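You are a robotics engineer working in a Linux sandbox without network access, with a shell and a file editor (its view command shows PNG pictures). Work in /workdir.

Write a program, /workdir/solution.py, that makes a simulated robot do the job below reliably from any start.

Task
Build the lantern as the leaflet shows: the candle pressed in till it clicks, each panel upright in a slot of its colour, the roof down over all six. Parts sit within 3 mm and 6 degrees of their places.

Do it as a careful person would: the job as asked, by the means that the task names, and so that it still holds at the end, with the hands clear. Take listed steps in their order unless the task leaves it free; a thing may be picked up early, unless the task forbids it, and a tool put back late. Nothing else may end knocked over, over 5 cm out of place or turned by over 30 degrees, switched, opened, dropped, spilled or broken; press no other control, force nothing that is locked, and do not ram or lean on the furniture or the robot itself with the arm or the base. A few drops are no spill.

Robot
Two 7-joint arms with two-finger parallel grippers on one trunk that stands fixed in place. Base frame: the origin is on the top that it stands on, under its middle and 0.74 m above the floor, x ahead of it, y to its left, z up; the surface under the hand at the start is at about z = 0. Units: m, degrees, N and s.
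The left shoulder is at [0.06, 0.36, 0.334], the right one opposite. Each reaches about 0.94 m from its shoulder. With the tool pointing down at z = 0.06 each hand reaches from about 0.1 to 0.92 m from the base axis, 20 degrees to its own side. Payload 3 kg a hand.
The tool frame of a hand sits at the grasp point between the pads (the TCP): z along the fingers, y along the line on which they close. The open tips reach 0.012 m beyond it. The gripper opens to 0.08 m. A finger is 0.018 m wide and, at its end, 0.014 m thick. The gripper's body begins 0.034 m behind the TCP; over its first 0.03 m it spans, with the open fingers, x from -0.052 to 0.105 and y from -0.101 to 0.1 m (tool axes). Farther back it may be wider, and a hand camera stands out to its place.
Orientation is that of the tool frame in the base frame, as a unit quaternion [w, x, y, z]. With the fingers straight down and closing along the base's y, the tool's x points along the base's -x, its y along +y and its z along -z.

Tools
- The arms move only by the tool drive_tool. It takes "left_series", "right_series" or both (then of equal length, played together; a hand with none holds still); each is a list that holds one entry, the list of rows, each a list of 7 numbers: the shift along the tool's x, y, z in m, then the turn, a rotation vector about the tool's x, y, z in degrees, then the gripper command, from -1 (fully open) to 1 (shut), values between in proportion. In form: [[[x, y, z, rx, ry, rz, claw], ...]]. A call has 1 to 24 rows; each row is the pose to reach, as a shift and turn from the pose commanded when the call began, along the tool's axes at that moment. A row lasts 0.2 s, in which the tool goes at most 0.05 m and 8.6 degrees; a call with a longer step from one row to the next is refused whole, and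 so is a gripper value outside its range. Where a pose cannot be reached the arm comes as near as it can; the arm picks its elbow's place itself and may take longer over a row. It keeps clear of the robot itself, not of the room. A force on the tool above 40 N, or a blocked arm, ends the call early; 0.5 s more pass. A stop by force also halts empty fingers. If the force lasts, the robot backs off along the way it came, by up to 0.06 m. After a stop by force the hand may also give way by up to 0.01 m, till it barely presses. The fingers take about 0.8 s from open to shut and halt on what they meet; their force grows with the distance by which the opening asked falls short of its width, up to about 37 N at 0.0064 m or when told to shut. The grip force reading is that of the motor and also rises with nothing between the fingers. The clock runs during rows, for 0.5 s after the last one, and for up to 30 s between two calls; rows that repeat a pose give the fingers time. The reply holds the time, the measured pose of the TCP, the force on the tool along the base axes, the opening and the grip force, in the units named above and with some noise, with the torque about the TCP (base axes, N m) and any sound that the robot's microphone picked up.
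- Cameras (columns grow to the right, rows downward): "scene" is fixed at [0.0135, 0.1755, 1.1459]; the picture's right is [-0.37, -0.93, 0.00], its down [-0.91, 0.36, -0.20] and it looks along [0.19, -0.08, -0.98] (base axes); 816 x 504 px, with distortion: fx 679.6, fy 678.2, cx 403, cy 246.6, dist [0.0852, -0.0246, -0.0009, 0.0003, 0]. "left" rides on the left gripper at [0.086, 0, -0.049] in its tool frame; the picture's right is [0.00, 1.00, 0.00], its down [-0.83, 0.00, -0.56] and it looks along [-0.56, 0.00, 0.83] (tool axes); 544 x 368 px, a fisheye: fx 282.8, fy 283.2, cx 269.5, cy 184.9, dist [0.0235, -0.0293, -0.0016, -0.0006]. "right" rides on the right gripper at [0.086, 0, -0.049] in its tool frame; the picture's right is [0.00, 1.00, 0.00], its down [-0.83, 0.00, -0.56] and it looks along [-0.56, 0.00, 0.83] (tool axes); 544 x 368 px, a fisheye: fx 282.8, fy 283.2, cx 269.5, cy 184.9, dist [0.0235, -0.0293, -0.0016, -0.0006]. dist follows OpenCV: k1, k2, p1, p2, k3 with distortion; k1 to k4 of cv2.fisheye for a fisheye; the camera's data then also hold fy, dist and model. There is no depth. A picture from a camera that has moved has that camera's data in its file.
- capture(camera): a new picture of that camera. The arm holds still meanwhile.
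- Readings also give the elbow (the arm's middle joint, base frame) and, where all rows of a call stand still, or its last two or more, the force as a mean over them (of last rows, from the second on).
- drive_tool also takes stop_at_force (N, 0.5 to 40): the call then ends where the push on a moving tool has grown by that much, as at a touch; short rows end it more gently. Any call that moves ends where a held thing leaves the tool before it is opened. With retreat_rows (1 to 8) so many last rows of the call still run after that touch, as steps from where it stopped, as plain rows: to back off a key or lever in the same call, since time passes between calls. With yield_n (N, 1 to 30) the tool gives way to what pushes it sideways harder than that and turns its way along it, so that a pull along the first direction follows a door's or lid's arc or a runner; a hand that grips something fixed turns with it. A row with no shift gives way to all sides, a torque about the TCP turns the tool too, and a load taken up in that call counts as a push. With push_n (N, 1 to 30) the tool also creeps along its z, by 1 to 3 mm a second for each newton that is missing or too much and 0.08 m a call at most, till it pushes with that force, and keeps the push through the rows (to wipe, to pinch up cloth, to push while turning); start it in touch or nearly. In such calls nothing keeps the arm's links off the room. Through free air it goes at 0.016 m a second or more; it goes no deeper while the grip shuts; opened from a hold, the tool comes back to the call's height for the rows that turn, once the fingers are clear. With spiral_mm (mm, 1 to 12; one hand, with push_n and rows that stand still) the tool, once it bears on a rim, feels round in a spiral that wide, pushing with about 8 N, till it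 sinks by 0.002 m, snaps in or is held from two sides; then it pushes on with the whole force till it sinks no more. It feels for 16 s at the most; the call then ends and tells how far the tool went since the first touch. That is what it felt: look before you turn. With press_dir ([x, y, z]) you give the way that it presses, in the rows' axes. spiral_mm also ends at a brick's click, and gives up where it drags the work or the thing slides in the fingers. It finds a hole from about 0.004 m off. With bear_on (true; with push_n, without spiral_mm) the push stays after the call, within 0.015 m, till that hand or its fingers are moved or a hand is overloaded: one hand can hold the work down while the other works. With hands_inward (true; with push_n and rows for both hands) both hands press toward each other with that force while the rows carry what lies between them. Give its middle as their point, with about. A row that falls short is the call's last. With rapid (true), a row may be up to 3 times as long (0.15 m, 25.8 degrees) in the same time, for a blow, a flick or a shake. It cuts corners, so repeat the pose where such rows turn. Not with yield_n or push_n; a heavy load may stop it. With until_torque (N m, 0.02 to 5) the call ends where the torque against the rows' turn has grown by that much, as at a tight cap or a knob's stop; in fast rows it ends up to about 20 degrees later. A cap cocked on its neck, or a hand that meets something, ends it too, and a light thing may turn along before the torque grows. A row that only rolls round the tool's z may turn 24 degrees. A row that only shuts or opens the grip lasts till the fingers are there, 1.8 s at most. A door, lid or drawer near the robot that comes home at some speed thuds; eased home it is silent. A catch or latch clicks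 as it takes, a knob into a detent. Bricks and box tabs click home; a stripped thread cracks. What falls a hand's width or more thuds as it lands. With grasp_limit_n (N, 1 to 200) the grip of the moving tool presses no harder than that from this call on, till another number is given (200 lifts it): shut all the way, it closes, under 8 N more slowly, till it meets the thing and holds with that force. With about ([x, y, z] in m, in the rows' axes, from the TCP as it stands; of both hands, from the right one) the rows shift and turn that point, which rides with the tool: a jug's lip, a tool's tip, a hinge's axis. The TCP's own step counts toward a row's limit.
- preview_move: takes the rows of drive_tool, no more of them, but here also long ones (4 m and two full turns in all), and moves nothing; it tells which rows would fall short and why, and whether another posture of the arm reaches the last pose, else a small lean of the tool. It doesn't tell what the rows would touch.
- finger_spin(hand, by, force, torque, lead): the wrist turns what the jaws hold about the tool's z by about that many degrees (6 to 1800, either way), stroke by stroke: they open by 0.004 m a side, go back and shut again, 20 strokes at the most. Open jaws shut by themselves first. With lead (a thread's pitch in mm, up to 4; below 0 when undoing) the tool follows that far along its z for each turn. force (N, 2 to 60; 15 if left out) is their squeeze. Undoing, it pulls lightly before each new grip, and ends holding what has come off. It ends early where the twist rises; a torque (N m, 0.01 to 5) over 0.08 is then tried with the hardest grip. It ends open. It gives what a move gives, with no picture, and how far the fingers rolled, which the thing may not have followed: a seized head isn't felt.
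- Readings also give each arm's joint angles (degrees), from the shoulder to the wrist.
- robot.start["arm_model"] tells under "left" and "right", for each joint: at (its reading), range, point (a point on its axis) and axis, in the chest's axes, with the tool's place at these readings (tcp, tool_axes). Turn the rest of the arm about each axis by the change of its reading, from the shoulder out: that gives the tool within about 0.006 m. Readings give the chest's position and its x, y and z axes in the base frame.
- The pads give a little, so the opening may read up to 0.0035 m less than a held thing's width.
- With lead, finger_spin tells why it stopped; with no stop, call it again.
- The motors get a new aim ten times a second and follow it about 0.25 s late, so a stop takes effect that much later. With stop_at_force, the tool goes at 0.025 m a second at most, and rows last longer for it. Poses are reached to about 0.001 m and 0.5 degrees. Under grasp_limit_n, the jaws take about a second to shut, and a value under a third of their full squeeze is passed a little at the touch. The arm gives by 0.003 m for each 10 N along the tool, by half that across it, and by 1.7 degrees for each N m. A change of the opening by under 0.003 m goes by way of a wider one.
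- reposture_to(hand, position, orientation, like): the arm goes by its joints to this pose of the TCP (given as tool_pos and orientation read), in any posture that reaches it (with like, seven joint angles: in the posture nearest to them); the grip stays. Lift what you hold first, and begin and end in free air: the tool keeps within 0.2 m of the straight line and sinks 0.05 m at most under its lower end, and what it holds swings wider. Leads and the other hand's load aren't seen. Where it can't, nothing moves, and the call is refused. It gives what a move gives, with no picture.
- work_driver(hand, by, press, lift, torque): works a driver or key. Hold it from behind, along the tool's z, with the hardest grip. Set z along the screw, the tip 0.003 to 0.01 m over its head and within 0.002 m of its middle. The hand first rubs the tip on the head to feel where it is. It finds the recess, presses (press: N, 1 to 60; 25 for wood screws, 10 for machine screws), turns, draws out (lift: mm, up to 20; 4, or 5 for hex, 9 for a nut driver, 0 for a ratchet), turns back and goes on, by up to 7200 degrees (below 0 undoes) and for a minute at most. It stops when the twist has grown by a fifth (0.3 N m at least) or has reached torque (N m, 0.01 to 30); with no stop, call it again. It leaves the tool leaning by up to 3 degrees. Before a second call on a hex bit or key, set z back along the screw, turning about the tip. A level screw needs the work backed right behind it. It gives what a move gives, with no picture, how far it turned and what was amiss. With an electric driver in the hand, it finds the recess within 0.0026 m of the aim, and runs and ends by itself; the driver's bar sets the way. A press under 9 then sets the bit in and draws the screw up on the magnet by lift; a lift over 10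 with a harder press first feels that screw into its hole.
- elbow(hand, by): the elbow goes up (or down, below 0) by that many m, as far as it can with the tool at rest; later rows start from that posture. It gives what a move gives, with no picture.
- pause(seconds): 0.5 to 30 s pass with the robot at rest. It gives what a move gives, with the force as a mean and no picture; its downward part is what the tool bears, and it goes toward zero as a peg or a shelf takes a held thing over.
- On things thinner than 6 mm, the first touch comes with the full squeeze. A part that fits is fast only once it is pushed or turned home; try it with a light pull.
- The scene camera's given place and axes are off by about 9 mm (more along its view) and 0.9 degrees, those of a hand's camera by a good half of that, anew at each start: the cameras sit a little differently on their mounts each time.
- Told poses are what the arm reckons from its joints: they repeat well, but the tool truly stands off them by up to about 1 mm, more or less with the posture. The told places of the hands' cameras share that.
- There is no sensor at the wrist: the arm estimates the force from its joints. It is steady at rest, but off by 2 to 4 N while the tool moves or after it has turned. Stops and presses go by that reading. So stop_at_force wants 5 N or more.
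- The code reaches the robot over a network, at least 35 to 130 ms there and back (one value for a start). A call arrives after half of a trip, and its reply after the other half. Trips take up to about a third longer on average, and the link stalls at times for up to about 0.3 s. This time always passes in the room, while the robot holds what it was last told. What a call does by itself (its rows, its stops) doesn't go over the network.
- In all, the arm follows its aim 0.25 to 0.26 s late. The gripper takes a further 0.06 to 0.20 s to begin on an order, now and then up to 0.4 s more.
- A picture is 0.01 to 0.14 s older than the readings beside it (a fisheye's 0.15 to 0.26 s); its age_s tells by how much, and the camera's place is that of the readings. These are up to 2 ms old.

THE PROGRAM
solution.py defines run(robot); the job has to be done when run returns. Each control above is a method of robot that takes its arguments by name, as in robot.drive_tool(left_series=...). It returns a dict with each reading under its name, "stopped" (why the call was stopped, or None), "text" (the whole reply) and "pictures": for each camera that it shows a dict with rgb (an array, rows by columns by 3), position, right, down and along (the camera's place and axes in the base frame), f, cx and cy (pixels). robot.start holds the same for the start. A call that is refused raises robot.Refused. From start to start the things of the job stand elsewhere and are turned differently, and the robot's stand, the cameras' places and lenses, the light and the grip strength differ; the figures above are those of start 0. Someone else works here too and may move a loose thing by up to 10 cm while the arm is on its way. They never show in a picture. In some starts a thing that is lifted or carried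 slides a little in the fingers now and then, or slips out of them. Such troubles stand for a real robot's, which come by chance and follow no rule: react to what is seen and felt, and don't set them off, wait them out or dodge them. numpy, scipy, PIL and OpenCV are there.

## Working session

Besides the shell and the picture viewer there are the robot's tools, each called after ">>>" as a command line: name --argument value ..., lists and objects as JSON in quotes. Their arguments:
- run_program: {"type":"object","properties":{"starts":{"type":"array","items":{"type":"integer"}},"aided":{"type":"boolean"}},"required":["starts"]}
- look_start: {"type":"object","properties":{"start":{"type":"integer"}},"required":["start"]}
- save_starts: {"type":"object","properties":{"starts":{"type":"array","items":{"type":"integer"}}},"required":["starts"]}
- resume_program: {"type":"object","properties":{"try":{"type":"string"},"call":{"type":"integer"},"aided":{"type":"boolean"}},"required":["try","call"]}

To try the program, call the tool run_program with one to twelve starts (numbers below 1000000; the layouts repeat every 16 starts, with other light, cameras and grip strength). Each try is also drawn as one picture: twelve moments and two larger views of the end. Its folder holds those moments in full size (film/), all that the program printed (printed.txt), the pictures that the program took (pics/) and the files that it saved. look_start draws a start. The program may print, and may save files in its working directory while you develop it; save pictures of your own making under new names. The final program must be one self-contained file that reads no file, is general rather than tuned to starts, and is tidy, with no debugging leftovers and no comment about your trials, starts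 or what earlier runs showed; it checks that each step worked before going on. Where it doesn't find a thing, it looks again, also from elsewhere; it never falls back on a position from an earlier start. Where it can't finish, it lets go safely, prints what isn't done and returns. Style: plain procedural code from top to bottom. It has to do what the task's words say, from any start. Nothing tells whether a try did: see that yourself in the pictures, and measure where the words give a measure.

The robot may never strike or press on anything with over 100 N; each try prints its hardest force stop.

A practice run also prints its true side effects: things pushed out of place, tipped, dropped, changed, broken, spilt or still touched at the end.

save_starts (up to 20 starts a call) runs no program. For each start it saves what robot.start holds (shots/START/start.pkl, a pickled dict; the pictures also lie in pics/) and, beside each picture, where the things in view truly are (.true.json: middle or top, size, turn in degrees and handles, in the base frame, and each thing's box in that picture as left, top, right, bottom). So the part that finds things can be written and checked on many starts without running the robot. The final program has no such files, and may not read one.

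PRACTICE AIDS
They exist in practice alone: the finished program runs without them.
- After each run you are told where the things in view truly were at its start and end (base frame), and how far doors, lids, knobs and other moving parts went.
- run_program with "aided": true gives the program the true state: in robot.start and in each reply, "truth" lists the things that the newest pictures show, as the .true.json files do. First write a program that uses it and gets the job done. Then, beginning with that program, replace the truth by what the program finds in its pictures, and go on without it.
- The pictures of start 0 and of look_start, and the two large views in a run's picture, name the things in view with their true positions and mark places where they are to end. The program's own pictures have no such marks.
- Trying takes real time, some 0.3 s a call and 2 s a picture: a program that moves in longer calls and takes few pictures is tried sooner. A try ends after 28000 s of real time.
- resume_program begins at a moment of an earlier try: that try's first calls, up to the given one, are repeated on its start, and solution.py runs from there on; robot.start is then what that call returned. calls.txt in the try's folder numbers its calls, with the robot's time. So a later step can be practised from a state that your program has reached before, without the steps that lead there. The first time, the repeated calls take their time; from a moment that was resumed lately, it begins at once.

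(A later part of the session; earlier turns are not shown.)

```bash
cd /workdir; cat src/c_plan.py src/d_move.py
```

```text
# ---------------------------------------------------------------- planning the arms' postures

# Balls (x, y, z, radius) that fill the hand, in the tool frame.
HAND_BALLS = np.array([[x, y, -0.052, 0.018] for x in (-0.014, 0.014) for y in np.linspace(-0.086, 0.086, 9)]
                      + [[0, y, -0.085, 0.032] for y in np.linspace(-0.075, 0.075, 5)]
                      + [[0.088, 0, -0.058, 0.025], [0.055, 0, -0.075, 0.025], [-0.036, 0, -0.06, 0.019]]
                      + [[0, 0, z, 0.05] for z in (-0.135, -0.19, -0.24)])
LOAD_BALLS = {'candle': [[0, 0, 0.012, 0.022]],
              'roof': [[*point, 0.022] for point in ring(0.058, 0.012, 12)] + [[0, 0, 0.03, 0.04]],
              **{colour: [[x, 0, z, 0.016] for x in (-0.014, 0.014) for z in (0.012, 0.04, 0.068, 0.096)] for colour in COLOURS}}


def forward(hand, joints):
    """The tool's poses and the joints' points and axes, for rows of joint angles."""
    model, joints = ARMS[hand]['model'], np.atleast_2d(joints)
    points, axes = np.zeros((2, len(joints), 7, 3))
    pose = np.tile(np.eye(4), (len(joints), 1, 1))
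    for j, (point, axis) in enumerate(zip(model['points'], model['axes'])):
        rotation = pose[:, :3, :3]
        points[:, j], axes[:, j] = rotation @ point + pose[:, :3, 3], rotation @ axis
        by, cross = np.radians(joints[:, j] - model['at'][j])[:, None, None], np.cross(np.eye(3), axis)
        pose[:, :3, :3] = rotation @ (np.eye(3) + np.sin(by) * cross + (1 - np.cos(by)) * (cross @ cross))
        pose[:, :3, 3] = points[:, j] - pose[:, :3, :3] @ point
    return pose @ model['tool'], points, axes


def cramp(hand, joints):
    """Per joint, from 0 to 1, how near it is to its upper limit, and from 0 to -1 to its lower one."""
    low, high = ARMS[hand]['model']['range'].T
    return (1 - (high - joints) / [20, 15, 20, 14, 20, 15, 20]).clip(0) - (1 - (joints - low) / [20, 15, 20, 45, 20, 12, 20]).clip(0)


def solve(hand, goals, joints, rounds, ease=0.0):
    """Joint angles near the given ones that bring the tool to the goals, and which of them do; with ease, they shun their limits."""
    low, high = ARMS[hand]['model']['range'].T + [[2.5], [-2.5]]
    for k in range(rounds):
        poses, points, axes = forward(hand, joints)
        twist = Rotation.from_matrix(goals[..., :3, :3] @ poses[:, :3, :3].transpose(0, 2, 1)).as_rotvec()
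        error = np.hstack([goals[..., :3, 3] - poses[:, :3, 3], 0.3 * twist])[..., None]
        effect = np.concatenate([np.cross(axes, poses[:, None, :3, 3] - points), 0.3 * axes], 2)
        drift = -np.radians(ease * (k < rounds - 5) * cramp(hand, joints))[..., None]
        for _ in range(2):
            jacobian = effect.transpose(0, 2, 1)
            step = np.degrees(drift + effect @ np.linalg.solve(jacobian @ effect + 1e-4 * np.eye(6), error - jacobian @ drift))[..., 0]
            movable = ~((joints <= low) & (step < 0) | (joints >= high) & (step > 0))[..., None]
            effect, drift = effect * movable, drift * movable
        joints = np.clip(joints + step * 20 / np.abs(step).max(1, keepdims=True).clip(20), low, high)
    return joints, np.linalg.norm(error[..., 0], axis=1) < 5e-4


def balls(hand, joints, opening, load=None):
    """Centres and radii of balls that fill the arm, from the shoulder out, then the hand and its load."""
    poses, points, axes = forward(hand, joints)
    shoulder, upper, elbow, wrist = points[:, 1], points[:, 2], points[:, 3], points[:, 4]
    fore = axes[:, 4] * ((elbow - wrist) * axes[:, 4]).sum(1, keepdims=True)
    inward = -SIDE[hand] * axes[:, 5]
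    arm = [(shoulder - [0, 0, z], 0.065) for z in (0.1, 0.17)] + [(shoulder + s * axes[:, 1], 0.065) for s in (-0.06, 0, 0.06)]
    arm += [(shoulder + t * (upper - shoulder), 0.065) for t in (0.3, 0.55, 0.8)] + [(elbow + s * axes[:, 3], 0.065) for s in (-0.05, 0.05)]
    arm += [(wrist + t * fore, 0.062) for t in (0.8, 0.6)] + [(wrist + t * fore + 0.08 * inward, 0.04) for t in (0.45, 0.3, 0.15)]
    arm += [(wrist + s * inward, 0.052) for s in (-0.005, 0.075)]
    local = [HAND_BALLS] + [[[0, s * (opening / 2 + 0.006), 0.002, 0.01], [0, s * (opening / 2 + 0.01), -0.02, 0.014]] for s in (-1, 1)]
    if load:
        filling = np.array(LOAD_BALLS[load['kind']])
        local.append(np.column_stack([apply(load['in_hand'], filling[:, :3]), filling[:, 3]]))
    local = np.vstack(local)
    centres = local[:, :3] @ poses[:, :3, :3].transpose(0, 2, 1) + poses[:, None, :3, 3]
    return np.hstack([np.stack([centre for centre, _ in arm], 1), centres]), np.r_[[radius for _, radius in arm], local[:, 3]]


def clearance(hand, joints, obstacles, opening, load=None, other_joints=None, floor=-0.01):
    """The least gap between the arm and the table, the obstacles and the rest of the robot, per row of joint angles."""
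    centres, radii = balls(hand, joints, opening, load)
    other = ARMS[OTHER[hand]]
    theirs, their_radii = balls(OTHER[hand], other['joints'] if other_joints is None else other_joints, other['opening'])
    gaps = np.where(np.arange(len(radii)) < 5, np.inf, centres[..., 2] - floor)
    for part, pose in [(part, np.eye(4)) for part in FIXTURES] + [(thing['hull'], thing['pose']) for thing in obstacles]:
        planes = part['planes'] @ inverse(pose)
        gaps[:, 5:] = np.minimum(gaps[:, 5:], (centres[:, 5:] @ planes[:, :3].T + planes[:, 3]).max(2))
    for centre, radius in zip(theirs[0], their_radii):
        if radius > 0.02:
            gaps = np.minimum(gaps, np.linalg.norm(centres - centre, axis=2) - radius - 0.012)
    for k in range(6):
        gaps[:, 12:] = np.minimum(gaps[:, 12:], np.linalg.norm(centres[:, 12:] - centres[:, k, None], axis=2) - radii[k] - 0.01)
    return (gaps - radii).min(1)


def parked(hand, busy):
    """Joint angles that swing an idle arm outward, its shoulder turned so as to leave most room at the busy point."""
    swung = lambda facing: np.array([facing, -25, -72 - 0.82 * facing, 133 - 0.36 * facing, 0, 65 + 0.35 * facing, -45])
    joints, (x, y) = ARMS[hand]['joints'], busy[:2] - ARMS[hand]['model']['points'][1, :2]
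    if np.hypot(x, y) < 0.34:
        return swung(np.clip(25 * round(np.degrees(np.arctan2(-SIDE[hand] * y, x)) / 25), -25, 50))
    return joints if np.abs(joints - swung(joints[0])).max() < 10 else swung(0)


def first_guesses(hand, goals):
    """Postures to start the search from: the arm facing each goal, with the elbow more or less to either side."""
    towards = goals[:, :2, 3] - ARMS[hand]['model']['points'][1, :2]
    facing = -SIDE[hand] * np.degrees(np.arctan2(towards[:, 1], towards[:, 0]))
    elbows = [[-0.8 * s, 15 + 0.8 * abs(s), s, 125, -s, 60, -45] for s in (0, -25, 25, -50, 50, -75, 75)]
    elbows += [[-s, -30, s, 150, 0.6 * s, 50, -45] for s in (-35, 35, -70, 70)]
    guesses = (np.array(elbows) + facing[:, None, None] * np.eye(7)[0]).reshape(-1, 7)
    poses, _, axes = forward(hand, guesses)
    have, want = poses[:, :3, 1], np.repeat(goals[:, :3, 1], len(elbows), 0)
    guesses[:, 6] += np.degrees(np.arctan2((np.cross(have, want) * axes[:, 6]).sum(1), (have * want).sum(1)))
    return guesses


def postures(hand, chains, obstacles, opening, load=None, other_joints=None):
    """For each chain of tool poses the strain of its best posture (inf if there is none), and that posture at its first pose.

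    A load counts at the first pose only, since the later ones bring it into touch."""
    chains = np.array(chains)
    other_joints = parked(OTHER[hand], chains[0, -1, :3, 3]) if other_joints is None else other_joints
    joints = first_guesses(hand, chains[:, 0])
    tries = len(joints) // len(chains)
    strain, alive = np.zeros(len(joints)), np.arange(len(joints))
    for k in range(chains.shape[1]):
        joints, reached = solve(hand, chains[alive // tries, k], joints, 10 if k else 28, ease=0 if k else 8)
        if k == 0:
            first = joints
            for shunned in ARMS[hand]['shunned']:
                reached &= np.abs(joints - shunned).max(1) > 8
        gap = clearance(hand, joints, obstacles, opening, None if k else load, other_joints)
        cost = 6 * (cramp(hand, joints) ** 2).sum(1) + ((joints[:, [2, 4]] / 70) ** 2).sum(1) + 5 * (1 - gap / 0.02).clip(0) ** 2
        strain[alive] = np.where(reached & (gap > 0.002), np.maximum(strain[alive], cost), np.inf)
        joints, alive = joints[np.isfinite(strain[alive])], alive[np.isfinite(strain[alive])]
        if not len(alive):
            break
    strain += np.abs(first - ARMS[hand]['joints']).sum(1) / 600
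    best = strain.reshape(-1, tries).argmin(1) + tries * np.arange(len(chains))
    return strain[best], first[best]


def route(hand, goal):
    """Postures that lead from the present one to the goal, with free room along the straight ways between them."""
    arm = ARMS[hand]
    ends = np.array([arm['joints'], goal])
    weights = np.array([1, 1, 1, 1, 0.7, 0.7, 0.4])
    gaps = lambda joints: clearance(hand, joints, all_but(arm['load']), arm['opening'], arm['load'], floor=0.09)
    end_gaps = gaps(ends)

    def free(a, b):
        way = np.linspace(a, b, 3 + int(np.abs((b - a) * weights).max() / 1.5))
        from_ends = np.abs((way[:, None] - ends) * weights).max(2)
        return (gaps(way) > np.minimum(0.02, (end_gaps - 0.004 + from_ends * 0.001).min(1))).all()

    if free(*ends):
        return [goal]
    between = np.linspace(*ends, 5)
    nodes = [solve(hand, shift(x, 0, z) @ forward(hand, between)[0], between, 20)[0] for x in (0, -0.08) for z in (0.05, 0.12, 0.2)]
    nodes += [between - [0, back, 0, -back / 3, 0, 0, 0] for back in (20, 40, 60)]
    nodes += [np.linspace(*ends, 100) + np.random.default_rng(0).normal(0, 22, (100, 7))]
    nodes = np.clip(np.vstack(nodes), *(arm['model']['range'].T + [[8], [-8]]))
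    nodes = np.vstack([ends, nodes[gaps(nodes) > 0.025][:70]])
    length = np.linalg.norm((nodes[:, None] - nodes) * weights, axis=2) + 20
    a, b = np.triu_indices(len(nodes), 1)
    tight = gaps((nodes[a] + nodes[b]) / 2) < np.minimum(0.02, end_gaps.min())
    length[a[tight], b[tight]] = length[b[tight], a[tight]] = np.inf
    for _ in range(150):
        before = shortest_path(length, indices=1, return_predecessors=True)[1]
        if before[0] < 0:
            break
        path = [0]
        while path[-1] != 1:
            path.append(before[path[-1]])
        blocked = [(a, b) for a, b in zip(path, path[1:]) if not free(nodes[a], nodes[b])]
        if not blocked:
            return nodes[path[1:]]
        for a, b in blocked:
            length[a, b] = length[b, a] = np.inf
    raise Trouble('there is no free way for the %s arm' % hand)


def load_model(hand, start):
    told, chest = start['arm_model'][hand], frame(start['chest position'], np.array(start['chest axes']).T)
    axes = np.array(told['axis']) @ chest[:3, :3].T
    ranges = np.array(told['range'], float)
    ranges[5, 0] = 10  # folded any further, the hand comes too near the forearm
    return dict(at=np.array(told['at']), range=ranges, points=apply(chest, told['point']),
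                axes=axes / np.linalg.norm(axes, axis=1, keepdims=True),
                tool=chest @ frame(told['tcp'], Rotation.from_matrix(np.array(told['tool_axes']).T).as_matrix()))


# ---------------------------------------------------------------- moving

def take_readings(reply):
    for hand, arm in ARMS.items():
        w, x, y, z = reply[hand + '_orientation']
        arm.update(pose=frame(reply[hand + '_tool_pos'], Rotation.from_quat([x, y, z, w]).as_matrix()),
                   joints=np.array(reply[hand + '_joint angles']), opening=reply[hand + '_opening'])


def command(robot, hand, goal, control, arguments):
    """Makes one call that moves a hand to a goal. Returns its reply, which also tells whether the hand arrived."""
    arm = ARMS[hand]
    try:
        reply = control(**arguments)
    except robot.Refused as refusal:
        raise Trouble('the %s arm refused to move: %s' % (hand, refusal))
    take_readings(reply)
    load = arm['load']
    if load:
        load['pose'] = arm['pose'] @ load['in_hand']
        if arm['opening'] < load['width'] / 2:
            arm['load'] = None
            set_fingers(robot, hand, load['width'])
            raise Trouble('%s slipped out of the fingers' % name_of(load['kind']))
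    return dict(reply, arrived=not reply['stopped'] and distance(arm['pose'], goal) < 0.005 and angle(arm['pose'], goal) < 2.5)


def follow(robot, hand, poses, **options):
    """Moves a hand through the poses, one a row."""
    arm = ARMS[hand]
    steps = [inverse(arm['pose']) @ pose for pose in poses]
    rows = [[*step[:3, 3].tolist(), *Rotation.from_matrix(step[:3, :3]).as_rotvec(degrees=True).tolist(), arm['claw']] for step in steps]
    return command(robot, hand, poses[-1], robot.drive_tool, {hand + '_series': [rows], **options})


def drive(robot, hand, goal, step, rest=1, **options):
    """Moves a hand straight towards a goal, at most step m a row."""
    start = ARMS[hand]['pose']
    relative = inverse(start) @ goal
    whole = np.r_[relative[:3, 3], Rotation.from_matrix(relative[:3, :3]).as_rotvec()]
    count = min(int(max(distance(start, goal) / step, angle(start, goal) / 7)) + 1, 24 - rest)
    return follow(robot, hand, [start @ nudge(whole * min(k / count, 1)) for k in range(1, count + rest + 1)], **options)


def glide(robot, hand, goal, step=0.035, **options):
    """Moves a hand straight to a goal. The force reading jumps at times, so only a second stop counts."""
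    if not any(drive(robot, hand, goal, step, **options)['arrived'] for _ in range(2)):
        raise Trouble('the %s hand did not get through' % hand)


def set_fingers(robot, hand, opening):
    arm = ARMS[hand]
    if arm['claw'] != 1 - opening / 0.04:
        arm['claw'] = 1 - opening / 0.04
        drive(robot, hand, arm['pose'], 1, rest=0)


def travel(robot, hand, joints):
    """Takes an arm to a posture, by a free way and in legs that are short enough to be followed closely."""
    arm = ARMS[hand]
    for node in route(hand, joints):
        legs = int(np.abs((node - arm['joints']) / [60, 60, 60, 60, 100, 100, 180]).max()) + 1
        for stop in np.linspace(arm['joints'], node, legs + 1)[1:]:
            pose = forward(hand, stop)[0][0]
            x, y, z, w = Rotation.from_matrix(pose[:3, :3]).as_quat().tolist()
            reply = command(robot, hand, pose, robot.reposture_to,
                            dict(hand=hand, position=pose[:3, 3].tolist(), orientation=[w, x, y, z], like=stop.tolist()))
            if not reply['arrived']:
                raise Trouble('the %s arm was stopped on its way (%s)' % (hand, reply['stopped']))


def reach(robot, hand, chains, obstacles, extra_strain=0.0):
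    """Takes an arm to the start of the chain of poses that it follows best, and returns which. An idle other arm makes way."""
    arm, idle = ARMS[hand], ARMS[OTHER[hand]]
    aside = parked(OTHER[hand], chains[0][-1][:3, 3])
    if not idle['load'] and np.abs(idle['joints'] - aside).max() > 10:
        try:
            travel(robot, OTHER[hand], aside)
        except Trouble as trouble:
            print(trouble)
    for _ in range(4):
        strain, joints = postures(hand, chains, obstacles, arm['opening'], arm['load'], idle['joints'])
        best, load = np.argmin(strain + extra_strain), arm['load']
        if not np.isfinite(strain[best]):
            break
        try:
            travel(robot, hand, joints[best])
            return best
        except Trouble as trouble:
            if arm['load'] is not load:
                raise
            print(trouble)
            arm['shunned'].append(joints[best])
            drive(robot, hand, shift(z=0.05 * (arm['pose'][2, 3] < 0.35)) @ arm['pose'], 0.03)
    raise Trouble('the %s hand cannot get where it is needed' % hand)


def look(robot, hand):
    arm = ARMS[hand]
    return make_view(hand, robot.capture(camera=hand)['pictures'][hand], arm['pose'], arm['opening'])
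```

```bash
cd /workdir; cat src/e_find.py
```

```text
# ---------------------------------------------------------------- finding the things

CAMERA = shift(0.086, 0, -0.049) @ turn('y', -34.2)
# Where the survey's tool goes, as x, y and tilt for the left hand; the right one mirrors it.
SURVEYS = [[(0.4, 0.44, 36), (0.4, 0.1, 36), (0.25, 0.07, 15)], [(0.36, 0.54, 30), (0.38, 0.22, 36), (0.3, -0.04, 25)]]
# How many there are of each kind, and the least score at which one counts as found.
WANTED = {'leaflet': (1, 0.35), 'base': (1, 0.45), 'roof': (1, 0.55), 'holder': (2, 0.45), 'candle': (1, 0.4),
          **{colour: (2, 0.35) for colour in COLOURS}}
LEANING = np.array([0.01, 0.01, 2e-4, 0.02, 0.005, 0.15])
SLIDING = np.array([0.01, 0.01, 1e-5, 1e-5, 1e-5, 1e-5])
FREE = np.array([0.01, 0.01, 0.01, 0.1, 0.1, 0.1])
WIDE = (14, 9, 5, 3, 2, 2)
FIRST_OFFSETS = [shift(y=y) @ turn('z', yaw) for y in (0, -0.006, 0.006) for yaw in (0, -5, 5)] + [shift(-0.007), shift(0.007)]


def name_of(kind):
    return 'the %s panel' % kind if kind in COLOURS else 'the ' + kind


def unknown_ground(height):
    """Stands in for what has not been found yet."""
    return add_thing('unknown', np.eye(4), [box((0, -0.7, -1), (0.72, 0.62, height), spacing=9)])


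def overview(robot, round_number):
    """Pictures of the table from both hands. A hand with a load goes first and then waits over its own side."""
    views = []
    for hand in sorted(HANDS, key=lambda hand: not ARMS[hand]['load']):
        load, stations = ARMS[hand]['load'], SURVEYS[round_number % len(SURVEYS)]
        if not load:
            set_fingers(robot, hand, 0.08)
        for x, y, tilt in stations[::-1] if load else stations:
            turns = [0, 25, -25, 50, -50, 90, -90]
            chains = [[shift(x, SIDE[hand] * y, 0.41 if load else 0.36) @ downward(yaw, tilt)] for yaw in turns]
            reach(robot, hand, chains, all_but(load), np.abs(turns) / 15)
            views.append(look(robot, hand))
            views[-1]['fingers'] += [(load['shape'], load['pose'])] if load else []
    return views


def is_held(thing):
    return any(arm['load'] is thing for arm in ARMS.values())


def freedom_of(kind):
    return LEANING if kind in COLOURS else SLIDING if kind == 'candle' else ON_TABLE


def move_thing(thing, pose):
    """Notes a thing's new pose. What is built into the base goes with it."""
    thing['pose'] = pose
    if thing['kind'] == 'base':
        for part in THINGS:
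            if part['seat'] is not None:
                part['pose'] = pose @ part['seat']


def find_cartons(views):
    """Notes whatever large brown things stand about, as blocks to keep clear of."""
    brown = (from_above(views, 'wood', 0.008, TABLE) > 0.5).astype(np.uint8)
    brown[:, brown.mean(0) > 0.45] = 0  # what is brown from front to back is the next table
    brown = cv2.morphologyEx(cv2.morphologyEx(brown, cv2.MORPH_CLOSE, np.ones((9, 9))), cv2.MORPH_OPEN, np.ones((36, 36)))
    for contour in cv2.findContours(brown, cv2.RETR_EXTERNAL, cv2.CHAIN_APPROX_SIMPLE)[0]:
        corners = cv2.boxPoints(cv2.minAreaRect(contour))[:, ::-1] * CELL + TABLE[::2]
        block = add_thing('carton', np.eye(4), [solid([[x, y, z] for x, y in corners for z in (0, 0.16)], spacing=9)])
        if any(gap_to(block, thing['pose'][:3, 3] + [0, 0, 0.05]) < 0.01 for thing in things('base', 'roof', 'holder', *COLOURS)):
            THINGS.pop()


def missing_kinds():
    return [kind for kind, (count, _) in WANTED.items() for _ in range(count - len(things(kind)))]


def find_things(views):
    """Finds everything anew that stands upright and is not built in yet."""
    former = things('base')
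    THINGS[:] = [thing for thing in THINGS if thing['seat'] is not None or is_held(thing)]
    for kind, (count, least) in WANTED.items():
        for pose, score in search(views, kind, TABLE, 8):
            in_the_way = things('leaflet', kind) if kind in COLOURS + ('candle',) else things('leaflet', 'base', kind)
            clear = all(gap_to(thing, apply(pose, grid((-0.01, 0.01), [0], [0.012]))) > 0.015 for thing in in_the_way)
            if score > least and clear and len(things(kind)) < count and pose[0, 3] > 0.03:
                if kind == 'base' and former and angle(pose, former[0]['pose']) > 90:
                    pose = pose @ turn('z', 180)
                move_thing(add_thing(kind, pose), pose @ shift(z=FLOOR * (kind in COLOURS)))
    find_cartons(views)


def occluders(*left_out):
    return all_but(*left_out, *things('carton'))


def refine(views):
    """Fits the loose things to the pictures. A part that does not fit as if it stood upright is struck out, and so is a panel stuck in the base."""
    for thing in things('base', 'roof', 'candle', 'holder', *COLOURS):
        if thing['seat'] is None and not is_held(thing):
            pose, shares = fit(views, thing['shape'], thing['pose'], occluders(thing), freedom_of(thing['kind']))
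            move_thing(thing, pose)
            stuck = thing['kind'] in COLOURS and gap_to(things('base')[0], pose[:3, 3]) < 0.01
            if stuck or np.sort(shares)[-2] < {'base': 0, 'holder': 0.2, 'roof': 0.8}.get(thing['kind'], 0.45):
                THINGS[:] = all_but(thing)


def aimed_at(point, span, yaw, tilt):
    """The tool pose at which the camera looks at a point from that far off."""
    return frame(point) @ downward(yaw, tilt) @ turn('y', -34.2) @ shift(z=-span) @ inverse(CAMERA)


def look_around(robot, hand, point, stations):
    """Pictures of a point from different sides, one for each station: a distance and the tilts to choose from."""
    views, used = [], []
    for span, tilts in stations:
        options = [(yaw, tilt) for yaw in range(0, 360, 30) for tilt in tilts]
        nearness = [sum(6 * max(0, 1 - angle(turn('z', yaw), turn('z', other)) / 110) for other in used) for yaw, _ in options]
        used.append(options[reach(robot, hand, [[aimed_at(point, span, *option)] for option in options], THINGS, np.array(nearness))][0])
        views.append(look(robot, hand))
    return views


def calibrate(robot, hand, far_views):
    """Measures how a hand's camera sits on its mount, from pictures of the base."""
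    base = things('base')[0]
    views = look_around(robot, hand, apply(base['pose'], [0, 0, 0.02]), [(0.24, (15, 30)), (0.17, (0, 15, -15)), (0.2, (0, 15, 30, -15))])
    views += [view for view in far_views if view['hand'] == hand]
    pose, shares = fit(views, base['shape'], base['pose'], all_but(base), reaches=(20, 14, 10, 7, 5, 3, 2, 2), calibrate=hand)
    if shares[:3].min() < 0.4:
        MOUNT[hand] = np.zeros(6)
        raise Trouble('the base did not look as expected')
    move_thing(base, pose)


def examine(robot, thing):
    """Measures a fallen part's pose, in pictures from three sides. It is struck out if they do not show it."""
    kind, middle = thing['kind'], apply(thing['pose'], middle_of(thing['kind']))
    hand = min(HANDS, key=lambda hand: bool(ARMS[hand]['load']) - SIDE[hand] * middle[1])
    views = look_around(robot, hand, middle, [(0.24, (0, 15, 30, -15))] * 3)
    THINGS[:] = all_but(thing)
    pose, score = search_fallen(views, kind)
    thing['pose'], shares = fit(views, thing['shape'], pose, occluders(), FREE, reaches=(6, 4, 3, 2, 2))
    print('PLAN examine', kind, apply(thing['pose'], middle_of(kind)).round(3), thing['pose'][2, :3].round(2), round(score, 2), shares.round(2))
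    if score > 0.4 and shares.max() > 0.5:
        THINGS.append(thing)


def survey(robot, first_round):
    """Looks over the table, and again from elsewhere if a part is missing. What does not stand upright is then looked at closely."""
    views = []
    for round_number in (first_round, first_round + 1):
        ground = unknown_ground(0.27)
        try:
            views += overview(robot, round_number)
        finally:
            THINGS[:] = all_but(ground)
        find_things(views)
        if not missing_kinds():
            break
    if not (things('base') and things('leaflet')):
        raise Trouble('the base or the leaflet is not to be seen')
    for hand in HANDS[::-1]:
        if not MOUNT[hand].any():
            calibrate(robot, hand, views)
    refine(views)
    HOMES[:] = HOMES or [holder['pose'] for holder in things('holder')]
    for kind in missing_kinds():
        if kind != 'holder':
            pose, score = search_fallen(views, kind)
            print('PLAN fallen', kind, apply(pose, middle_of(kind)).round(3), round(score, 2))
            if score > 0.1:
                add_thing(kind, pose)['fallen'] = True
                examine(robot, THINGS[-1])


def best_fit(view, shape, guesses, others, freedom, pivot):
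    """The best of the fits to one picture that start from the guesses, and its share. The first guess is favoured."""
    fits = [fit([view], shape, guess, others, freedom, pivot, WIDE) for guess in guesses]
    pose, (share,) = max(fits, key=lambda result: result[1][0] + 0.04 * (result is fits[0]))
    return pose, share


def locate(view, thing, with_panels=False):
    """Measures a thing's pose from close by, if need be helped by the panels that stand in it. It must be about where it was last seen."""
    panels = [panel for panel in things(*COLOURS) if with_panels and panel['seat'] is not None]
    shape = thing['shape'] + [solid(apply(panel['seat'], panel['shape'][0]['corners']), panel['kind']) for panel in panels]
    upright = frame(thing['pose'][:3, 3]) @ turn('z', yaw_of(thing['pose']))
    freedom, pivot = (SLIDING, upright) if thing['fallen'] else (freedom_of(thing['kind']), None)
    guesses = [upright @ offset @ inverse(upright) @ thing['pose'] for offset in FIRST_OFFSETS]
    pose, share = best_fit(view, shape, guesses, occluders(thing, *panels), freedom, pivot)
    if share < 0.35:
        raise Trouble('%s is not where it was' % name_of(thing['kind']))
    move_thing(thing, pose)
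```

```bash
cd /workdir; cat src/f_job.py
```

```text
# ---------------------------------------------------------------- choosing grips

# Per part: its width in the fingers, their opening, the height and tilts of the grip, the step between the grip's turns, the turn after
# which the part looks the same, how far to the side the hand looks from when taking and when placing it, and how deep its seat is.
HANDLING = {
    'candle': dict(width=0.038, opening=0.053, height=0.021, tilts=(0, 15, -15, 28, -28), step=20, symmetry=20, aside=(0, 0), depth=0.008),
    'roof': dict(width=0.022, opening=0.046, height=0.054, tilts=(0, 15, -15, 28, -28, 40), step=20, symmetry=60, aside=(0, 0.19), depth=0.008),
    **{colour: dict(width=0.0035, opening=0.024, height=0.101, tilts=(0, 10, -10), step=180, symmetry=180, aside=(0.028, 0.028), depth=0.017)
       for colour in COLOURS}}
# The leaflet's steps: the candle, three panels side by side, the other three, the roof.
STEPS = [('candle', shift(z=FLOOR))] + [(COLOURS[k % 3], SLOTS[k]) for k in (5, 4, 3, 2, 1, 0)] + [('roof', shift(z=0.113))]
CARRY_HEIGHT = 0.145


def open_steps():
    return [(kind, seat) for kind, seat in STEPS
            if not any(thing['seat'] is not None and distance(thing['seat'], seat) < 0.01 for thing in things(kind))]


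def loose(*kinds):
    return [thing for thing in things(*kinds) if thing['seat'] is None]


def riders(host):
    """The parts that stand in the base or in a holder."""
    return [thing for thing in things('candle', *COLOURS) if not thing['fallen'] and gap_to(host, thing['pose'][:3, 3]) < 0]


def level(thing):
    """A thing's pose without its lean, and at the same place where it is gripped."""
    height = HANDLING[thing['kind']]['height']
    return frame(apply(thing['pose'], [0, 0, height])) @ turn('z', yaw_of(thing['pose'])) @ shift(z=-height)


def way_to(pose, grip, aside):
    """The tool's way to a part at this pose: high up and to the side, lower down to look, right over it, at it."""
    tool = pose @ grip
    x, y = aside * tool[:2, 1]
    return [shift(x, y, max(0.045, CARRY_HEIGHT - pose[2, 3])) @ tool, shift(x, y, 0.045) @ tool, shift(z=0.03) @ tool, tool]


def outward(host, seat, grip):
    """The sides along the grip's y from which a seat can be approached."""
    across = (seat @ grip)[:2, 1] @ seat[:2, 3]
    return (np.sign(across),) * 2 if host['kind'] == 'base' and abs(across) > 0.02 else (1, -1)


def grips_for(kind):
    """The tool poses, in a part's frame, at which it can be held, and how awkward each is."""
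    handling = HANDLING[kind]
    options = [(yaw, tilt) for tilt in handling['tilts'] for yaw in range(0, 360, handling['step'])]
    return [shift(z=handling['height'] + abs(tilt) / 20000) @ downward(yaw, tilt) for yaw, tilt in options], np.abs(options)[:, 1] / 25


def taking_ways(thing, onward=()):
    """Every way to a standing part, two for each grip, each going on through the given shifts."""
    aside = HANDLING[thing['kind']]['aside'][0]
    ways = [way_to(level(thing), grip, side * aside) for grip in grips_for(thing['kind'])[0] for side in (1, -1)]
    return [way + [step @ way[-1] for step in onward] for way in ways]


def in_the_way_of(thing):
    return all_but(thing, *[base for base in things('base') if thing['kind'] == 'candle' and distance(base['pose'], thing['pose']) < 0.035])


def taking_strain(hand, thing, onward=()):
    """Per grip, the least strain with which a hand takes a standing part."""
    return postures(hand, taking_ways(thing, onward), in_the_way_of(thing), HANDLING[thing['kind']]['opening'])[0].reshape(-1, 2).min(1)


def placing_strain(hand, kind, host, seat, thing=None):
    """Per grip, the least strain with which a part that is held so goes into a seat, turned whichever way fits."""
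    handling, (grips, awkwardness) = HANDLING[kind], grips_for(kind)
    ways = [way_to(host['pose'] @ seat, grip, side * handling['aside'][1]) for grip in grips for side in outward(host, seat, grip)]
    strain = postures(hand, ways, all_but(thing, host), handling['width'] + 0.01)[0]
    strain = strain.reshape(len(handling['tilts']), 360 // handling['symmetry'], -1, 2)
    return np.broadcast_to(strain.min((1, 3))[:, None], strain.shape[:3]).ravel() + awkwardness


def plan(thing, seat):
    """The least strain with which a standing part gets to its seat, the hand that takes it, and the strain each grip brings later on.

    A panel may pass from one hand to the other by way of a holder."""
    taking = {hand: taking_strain(hand, thing) for hand in HANDS}
    placing = {hand: placing_strain(hand, thing['kind'], things('base')[0], seat, thing) for hand in HANDS}
    options = [(hand, placing[hand]) for hand in HANDS]
    if thing['kind'] in COLOURS:
        options += [(hand, grips_for(thing['kind'])[1] + placing[OTHER[hand]].min() + 25) for hand in HANDS]
    return min([((taking[hand] + later).min(), hand, later) for hand, later in options], key=lambda option: option[0])


# ---------------------------------------------------------------- taking and placing

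# How far off the measured seat a part is set at each try: x, y and turn.
TRIES = [(0, 0, 0), (0, 0, 0), (0, 0, 1), (0, 0, -1), (0.001, 0, 0), (-0.001, 0, 0), (0, 0.001, 0), (0, -0.001, 0)]
IN_HAND = np.array([0.004, 0.001, 0.002, 0.01, 0.04, 0.01])
ACROSS_PADS = np.array([1e-5, 0.001, 1e-5, 0.004, 1e-5, 1e-5])


def close_on(robot, hand, thing, grip, width):
    """Shuts the fingers and checks that they hold something of that width."""
    arm = ARMS[hand]
    before = arm['opening']
    set_fingers(robot, hand, 0)
    if abs(arm['opening'] - width + 0.001) > 0.003 or arm['opening'] < 0.0015:
        set_fingers(robot, hand, before)
        raise Trouble('the fingers missed %s' % name_of(thing['kind']))
    arm['load'] = thing
    thing.update(grip=grip, in_hand=inverse(grip), width=width)


def let_go(robot, hand):
    ARMS[hand]['load'] = None
    set_fingers(robot, hand, ARMS[hand]['opening'] + 0.0125)


def seize(robot, hand, thing, later_strain, onward=()):
    """Grips a standing part. Returns the way that the hand came by."""
    handling = HANDLING[thing['kind']]
    set_fingers(robot, hand, handling['opening'])
    chosen = reach(robot, hand, taking_ways(thing, onward), in_the_way_of(thing), np.repeat(later_strain, 2))
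    glide(robot, hand, taking_ways(thing)[chosen][1], rest=2, stop_at_force=15)
    locate(look(robot, hand), thing if thing['seat'] is None else things('base')[0])
    way = taking_ways(thing)[chosen]
    glide(robot, hand, way[2], stop_at_force=10)
    glide(robot, hand, way[3], 0.005, stop_at_force=8)
    close_on(robot, hand, thing, grips_for(thing['kind'])[0][chosen // 2], handling['width'])
    return way


def take(robot, hand, thing, later_strain):
    high, _, over, _ = seize(robot, hand, thing, later_strain)
    glide(robot, hand, over, 0.01, rest=0)
    glide(robot, hand, high)


def edge_ends(view, pixels, colour, foot, top):
    """The rows at which a panel's edge begins and ends along a line of pixels, given where they are expected, and how well it shows.

    The edge has an even colour, so the first change of shade after its foot is the top corner."""
    rows = np.arange(pixels[0, 1], pixels[-1, 1], 0.25)
    strip = sample(view['image'], np.stack([np.interp(rows, pixels[:, 1], pixels[:, 0]), rows], 1)[:, None] + np.outer(range(-4, 5), [1, 0]))
    thirds = strip.reshape(-1, 3, 3, 3).mean(2)
    like = likeness(thirds, colour)
    covered = sliding_window_view(like, 120, axis=0).mean(2)
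    begins = (np.linalg.norm(thirds[8:-119] - thirds[:-127], axis=2) * covered[8:] ** 2 * (1.1 - like[:-127])).max(1)
    first = (begins / (1 + ((rows[4:-123] - foot) / 40) ** 2) * (rows[4:-123] < top - 60)).argmax() + 4
    before, _, after = np.split(sliding_window_view(strip[:, 2:7].mean(1), 212, axis=0), [200, 204], axis=2)
    change = np.linalg.norm(after - before[..., -24:].mean(2, keepdims=True), axis=1).mean(1)
    ends = change / (15 + change) / (2.4 + np.linalg.norm(np.ptp(before, axis=2), axis=1)) * covered[80:-12, 1] ** 2
    last = (ends / (1 + ((rows[204:-7] - top) / 80) ** 2) * (rows[204:-7] > rows[first] + 80)).argmax() + 204
    return rows[[first, last]], like[first:last, 1].mean()


def measure_panel(view, tool, thing):
    """A held panel's pose. The pads fix its plane; the two ends of the edge that faces the camera show how it has slid and swung."""
    pose = tool @ inverse(thing['grip'])
    near = 0.027 * np.sign(apply(inverse(pose), eye(view)[:3, 3])[0])
    ends = lambda pose: project(view, apply(pose, [[near, 0, 0], [near, 0, 0.115]]))[:, 1]
    moved = lambda slip: tool @ nudge([0, 0, slip[0], 0, slip[1], 0]) @ inverse(tool) @ pose
    for reaches in (WIDE, (4, 3, 2)):
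        pose, _ = fit([view], thing['shape'], pose, freedom=ACROSS_PADS, pivot=tool, reaches=reaches)
        pixels = project(view, apply(pose, grid([near], [0], np.arange(-0.25, 0.14, 0.0005))))
        seen, share = edge_ends(view, pixels[in_picture(view, pixels)], thing['kind'], *ends(pose))
        pose = moved(least_squares(lambda slip: ends(moved(slip)) - seen, [0, 0], x_scale=[0.001, 0.01]).x)
    return pose, share


def held_sideways(thing):
    return abs(thing['in_hand'][2, 2]) < 0.5


def measure_load(view, hand):
    arm = ARMS[hand]
    thing = arm['load']
    if thing['kind'] in COLOURS and not held_sideways(thing):
        pose, share = measure_panel(view, arm['pose'], thing)
    else:
        guesses = [shift(z=-slid) @ arm['pose'] @ inverse(thing['grip']) for slid in (0, 0.004, 0.008, 0.012, 0.016)]
        pose, share = best_fit(view, thing['shape'], guesses, all_but(thing), IN_HAND, arm['pose'])
    print('.held', thing['kind'], (inverse(thing['in_hand']) @ inverse(arm['pose']) @ pose)[:3, 3].round(4), angle(arm['pose'] @ thing['in_hand'], pose), share)
    if share < 0.3:
        raise Trouble('%s is not to be made out in the fingers' % name_of(thing['kind']))
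    thing['pose'], thing['in_hand'] = pose, inverse(arm['pose']) @ pose


def clicked(reply):
    return 'snap' in reply['text'] or 'click' in reply['text']


def press_home(robot, hand, tool):
    """Lowers the load till it bears on something. Returns whether that was its seat. The candle feels its way in if need be, and must click."""
    arm = ARMS[hand]
    kind = arm['load']['kind']
    press = lambda force: drive(robot, hand, shift(z=-0.012) @ tool, 0.003, stop_at_force=force)
    glide(robot, hand, shift(z=HANDLING[kind]['depth'] + 0.004) @ tool, rest=2, stop_at_force=10)
    if kind == 'candle':
        return clicked(press(15)) or clicked(drive(robot, hand, arm['pose'], 1, push_n=20, spiral_mm=5, press_dir=(-tool[2, :3]).tolist()))
    return any(press(8)['stopped'] and abs(arm['pose'][2, 3] - tool[2, 3]) < 0.003 for _ in range(2))


def place(robot, hand, host, seats):
    """Sets a hand's load into the base or a holder, at whichever of the seats suits best. Returns whether it went in."""
    arm = ARMS[hand]
    thing, handling = arm['load'], HANDLING[arm['load']['kind']]
    seats = [seat @ turn('z', yaw) for seat in seats for yaw in range(0, 360, handling['symmetry'])]
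    options = [(seat, side * handling['aside'][1]) for seat in seats for side in outward(host, seat, inverse(thing['in_hand']))]
    way = lambda seat, aside: way_to(host['pose'] @ seat, inverse(thing['in_hand']), aside)
    ways = [way(*option) for option in options]
    if not ways or np.isinf(postures(hand, ways, all_but(thing, host), arm['opening'], thing)[0]).all():
        return False
    seat, aside = options[reach(robot, hand, ways, all_but(thing, host))]
    for x, y, yaw in TRIES:
        glide(robot, hand, way(seat, aside)[1], rest=2, stop_at_force=15)
        view = look(robot, hand)
        measure_load(view, hand)
        locate(view, host, with_panels=thing['kind'] == 'roof')
        _, beside, over, at = way(seat @ shift(x, y) @ turn('z', yaw), aside)
        glide(robot, hand, over, 0.02, rest=0, stop_at_force=15)
        if press_home(robot, hand, at):
            break
        drive(robot, hand, shift(z=over[2, 3] - arm['pose'][2, 3]) @ arm['pose'], 0.015, rest=0)
    else:
        glide(robot, hand, way(seat, aside)[0])
        return False
    if thing['kind'] in COLOURS:
        locate(look(robot, hand), host)
    let_go(robot, hand)
    thing.update(pose=host['pose'] @ seat, seat=seat if host['kind'] == 'base' else None, fallen=False)
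    glide(robot, hand, over, 0.015, rest=0)
    glide(robot, hand, beside, rest=2)
    view = look(robot, hand)
    if thing['kind'] in COLOURS and fit([view], thing['shape'], thing['pose'], all_but(thing), LEANING / 5)[1][0] < 0.3:
        thing['seat'] = None
        raise Trouble('%s did not stay in its place' % name_of(thing['kind']))
    glide(robot, hand, shift(z=max(0, 0.17 - beside[2, 3])) @ beside, rest=0)
    return True


def stand_in_holder(robot, hand, slots):
    """Stands a held panel in a holder, where the hand that best reaches one of the slots can take it anew. Returns whether it could."""
    thing = ARMS[hand]['load']
    taker = min(HANDS, key=lambda taker: min(placing_strain(taker, thing['kind'], things('base')[0], slot, thing).min() for slot in slots))
    for holder in things('holder'):
        others = [(inverse(holder['pose']) @ panel['pose'])[0, 3] for panel in riders(holder) if panel is not thing]
        seats = [shift(x, 0, FLOOR) for x in np.linspace(-0.09, 0.09, 9) if all(abs(x - other) > 0.065 for other in others)]
        if place(robot, hand, holder, [seat for seat in seats if placing_strain(taker, thing['kind'], holder, seat, thing).min() < 6]):
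            return True
    return False


# ---------------------------------------------------------------- making room

def slide(group, offset):
    for thing in group:
        thing['pose'] = offset @ thing['pose']


def hardships(host):
    """How hard it is for the better hand to get at each open slot of the base, or at each panel in a holder."""
    if host['kind'] == 'base':
        strains = [[placing_strain(hand, kind, host, seat).min() for hand in HANDS] for kind, seat in open_steps() if kind in COLOURS]
    else:
        strains = [[taking_strain(hand, panel).min() for hand in HANDS] for panel in riders(host)]
    return np.array([min(*pair, 20) for pair in strains])


def drag(robot, host, offset):
    """Slides the base or a holder over the table, by a part that stands in it. Returns whether a hand could get at one."""
    onward = [offset, shift(z=0.045) @ offset]
    options = [(taking_strain(hand, part, onward).min() + 40 * distance(part['pose'], host['pose']), hand, part)
               for part in riders(host) for hand in HANDS]
    strain, hand, part = min(options, key=lambda option: option[0], default=(np.inf, None, None))
    if np.isinf(strain):
        return False
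    group = [host] + [rider for rider in riders(host) if rider is not part]
    tool = seize(robot, hand, part, grips_for(part['kind'])[1], onward)[-1]
    drive(robot, hand, offset @ tool, 0.005, stop_at_force=12)
    slide(group, offset)
    let_go(robot, hand)
    glide(robot, hand, shift(z=0.045) @ ARMS[hand]['pose'], 0.015, rest=2)
    locate(look(robot, hand), host)
    glide(robot, hand, shift(z=max(0, 0.17 - ARMS[hand]['pose'][2, 3])) @ ARMS[hand]['pose'], rest=0)
    return True


def make_room(robot, host):
    """Where the base or a holder stands too near the robot for the hands to get at it, slides it a little way off."""
    now, pose = hardships(host), host['pose']
    if not (now > 6).any():
        return
    if host['kind'] == 'base':
        offsets = [frame(point) for radius in (0.025, 0.046, 0.07) for point in ring(radius, 0, 12) if point[0] > -0.001]
    else:
        offsets = [pose @ shift(y=y) @ turn('z', yaw) @ inverse(pose) for y in (-0.03, -0.015, 0, 0.015, 0.03) for yaw in (0, -12, 12)]
        offsets = [offset for offset in offsets if any(distance(offset @ pose, home) < 0.035 and abs((offset @ pose)[:, 0] @ home[:, 1]) < 0.25
                                                       for home in HOMES)]
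    group, options = [host] + riders(host), []
    for offset in offsets:
        slide(group, offset)
        if all(gap_between(host, other) > 0.01 for other in all_but(*group)):
            options.append((hardships(host).sum() + 1800 * distance(host['pose'], pose) ** 2 + angle(host['pose'], pose) / 8, offset))
        slide(group, inverse(offset))
    for hardship, offset in sorted(options, key=lambda option: option[0])[:3]:
        if hardship < now.sum() - 2:
            print('PLAN drag', host['kind'], now.round(1), ((offset @ pose)[:2, 3] - pose[:2, 3]).round(3), round(yaw_of(offset)), round(hardship, 1))
            if drag(robot, host, offset):
                return
```

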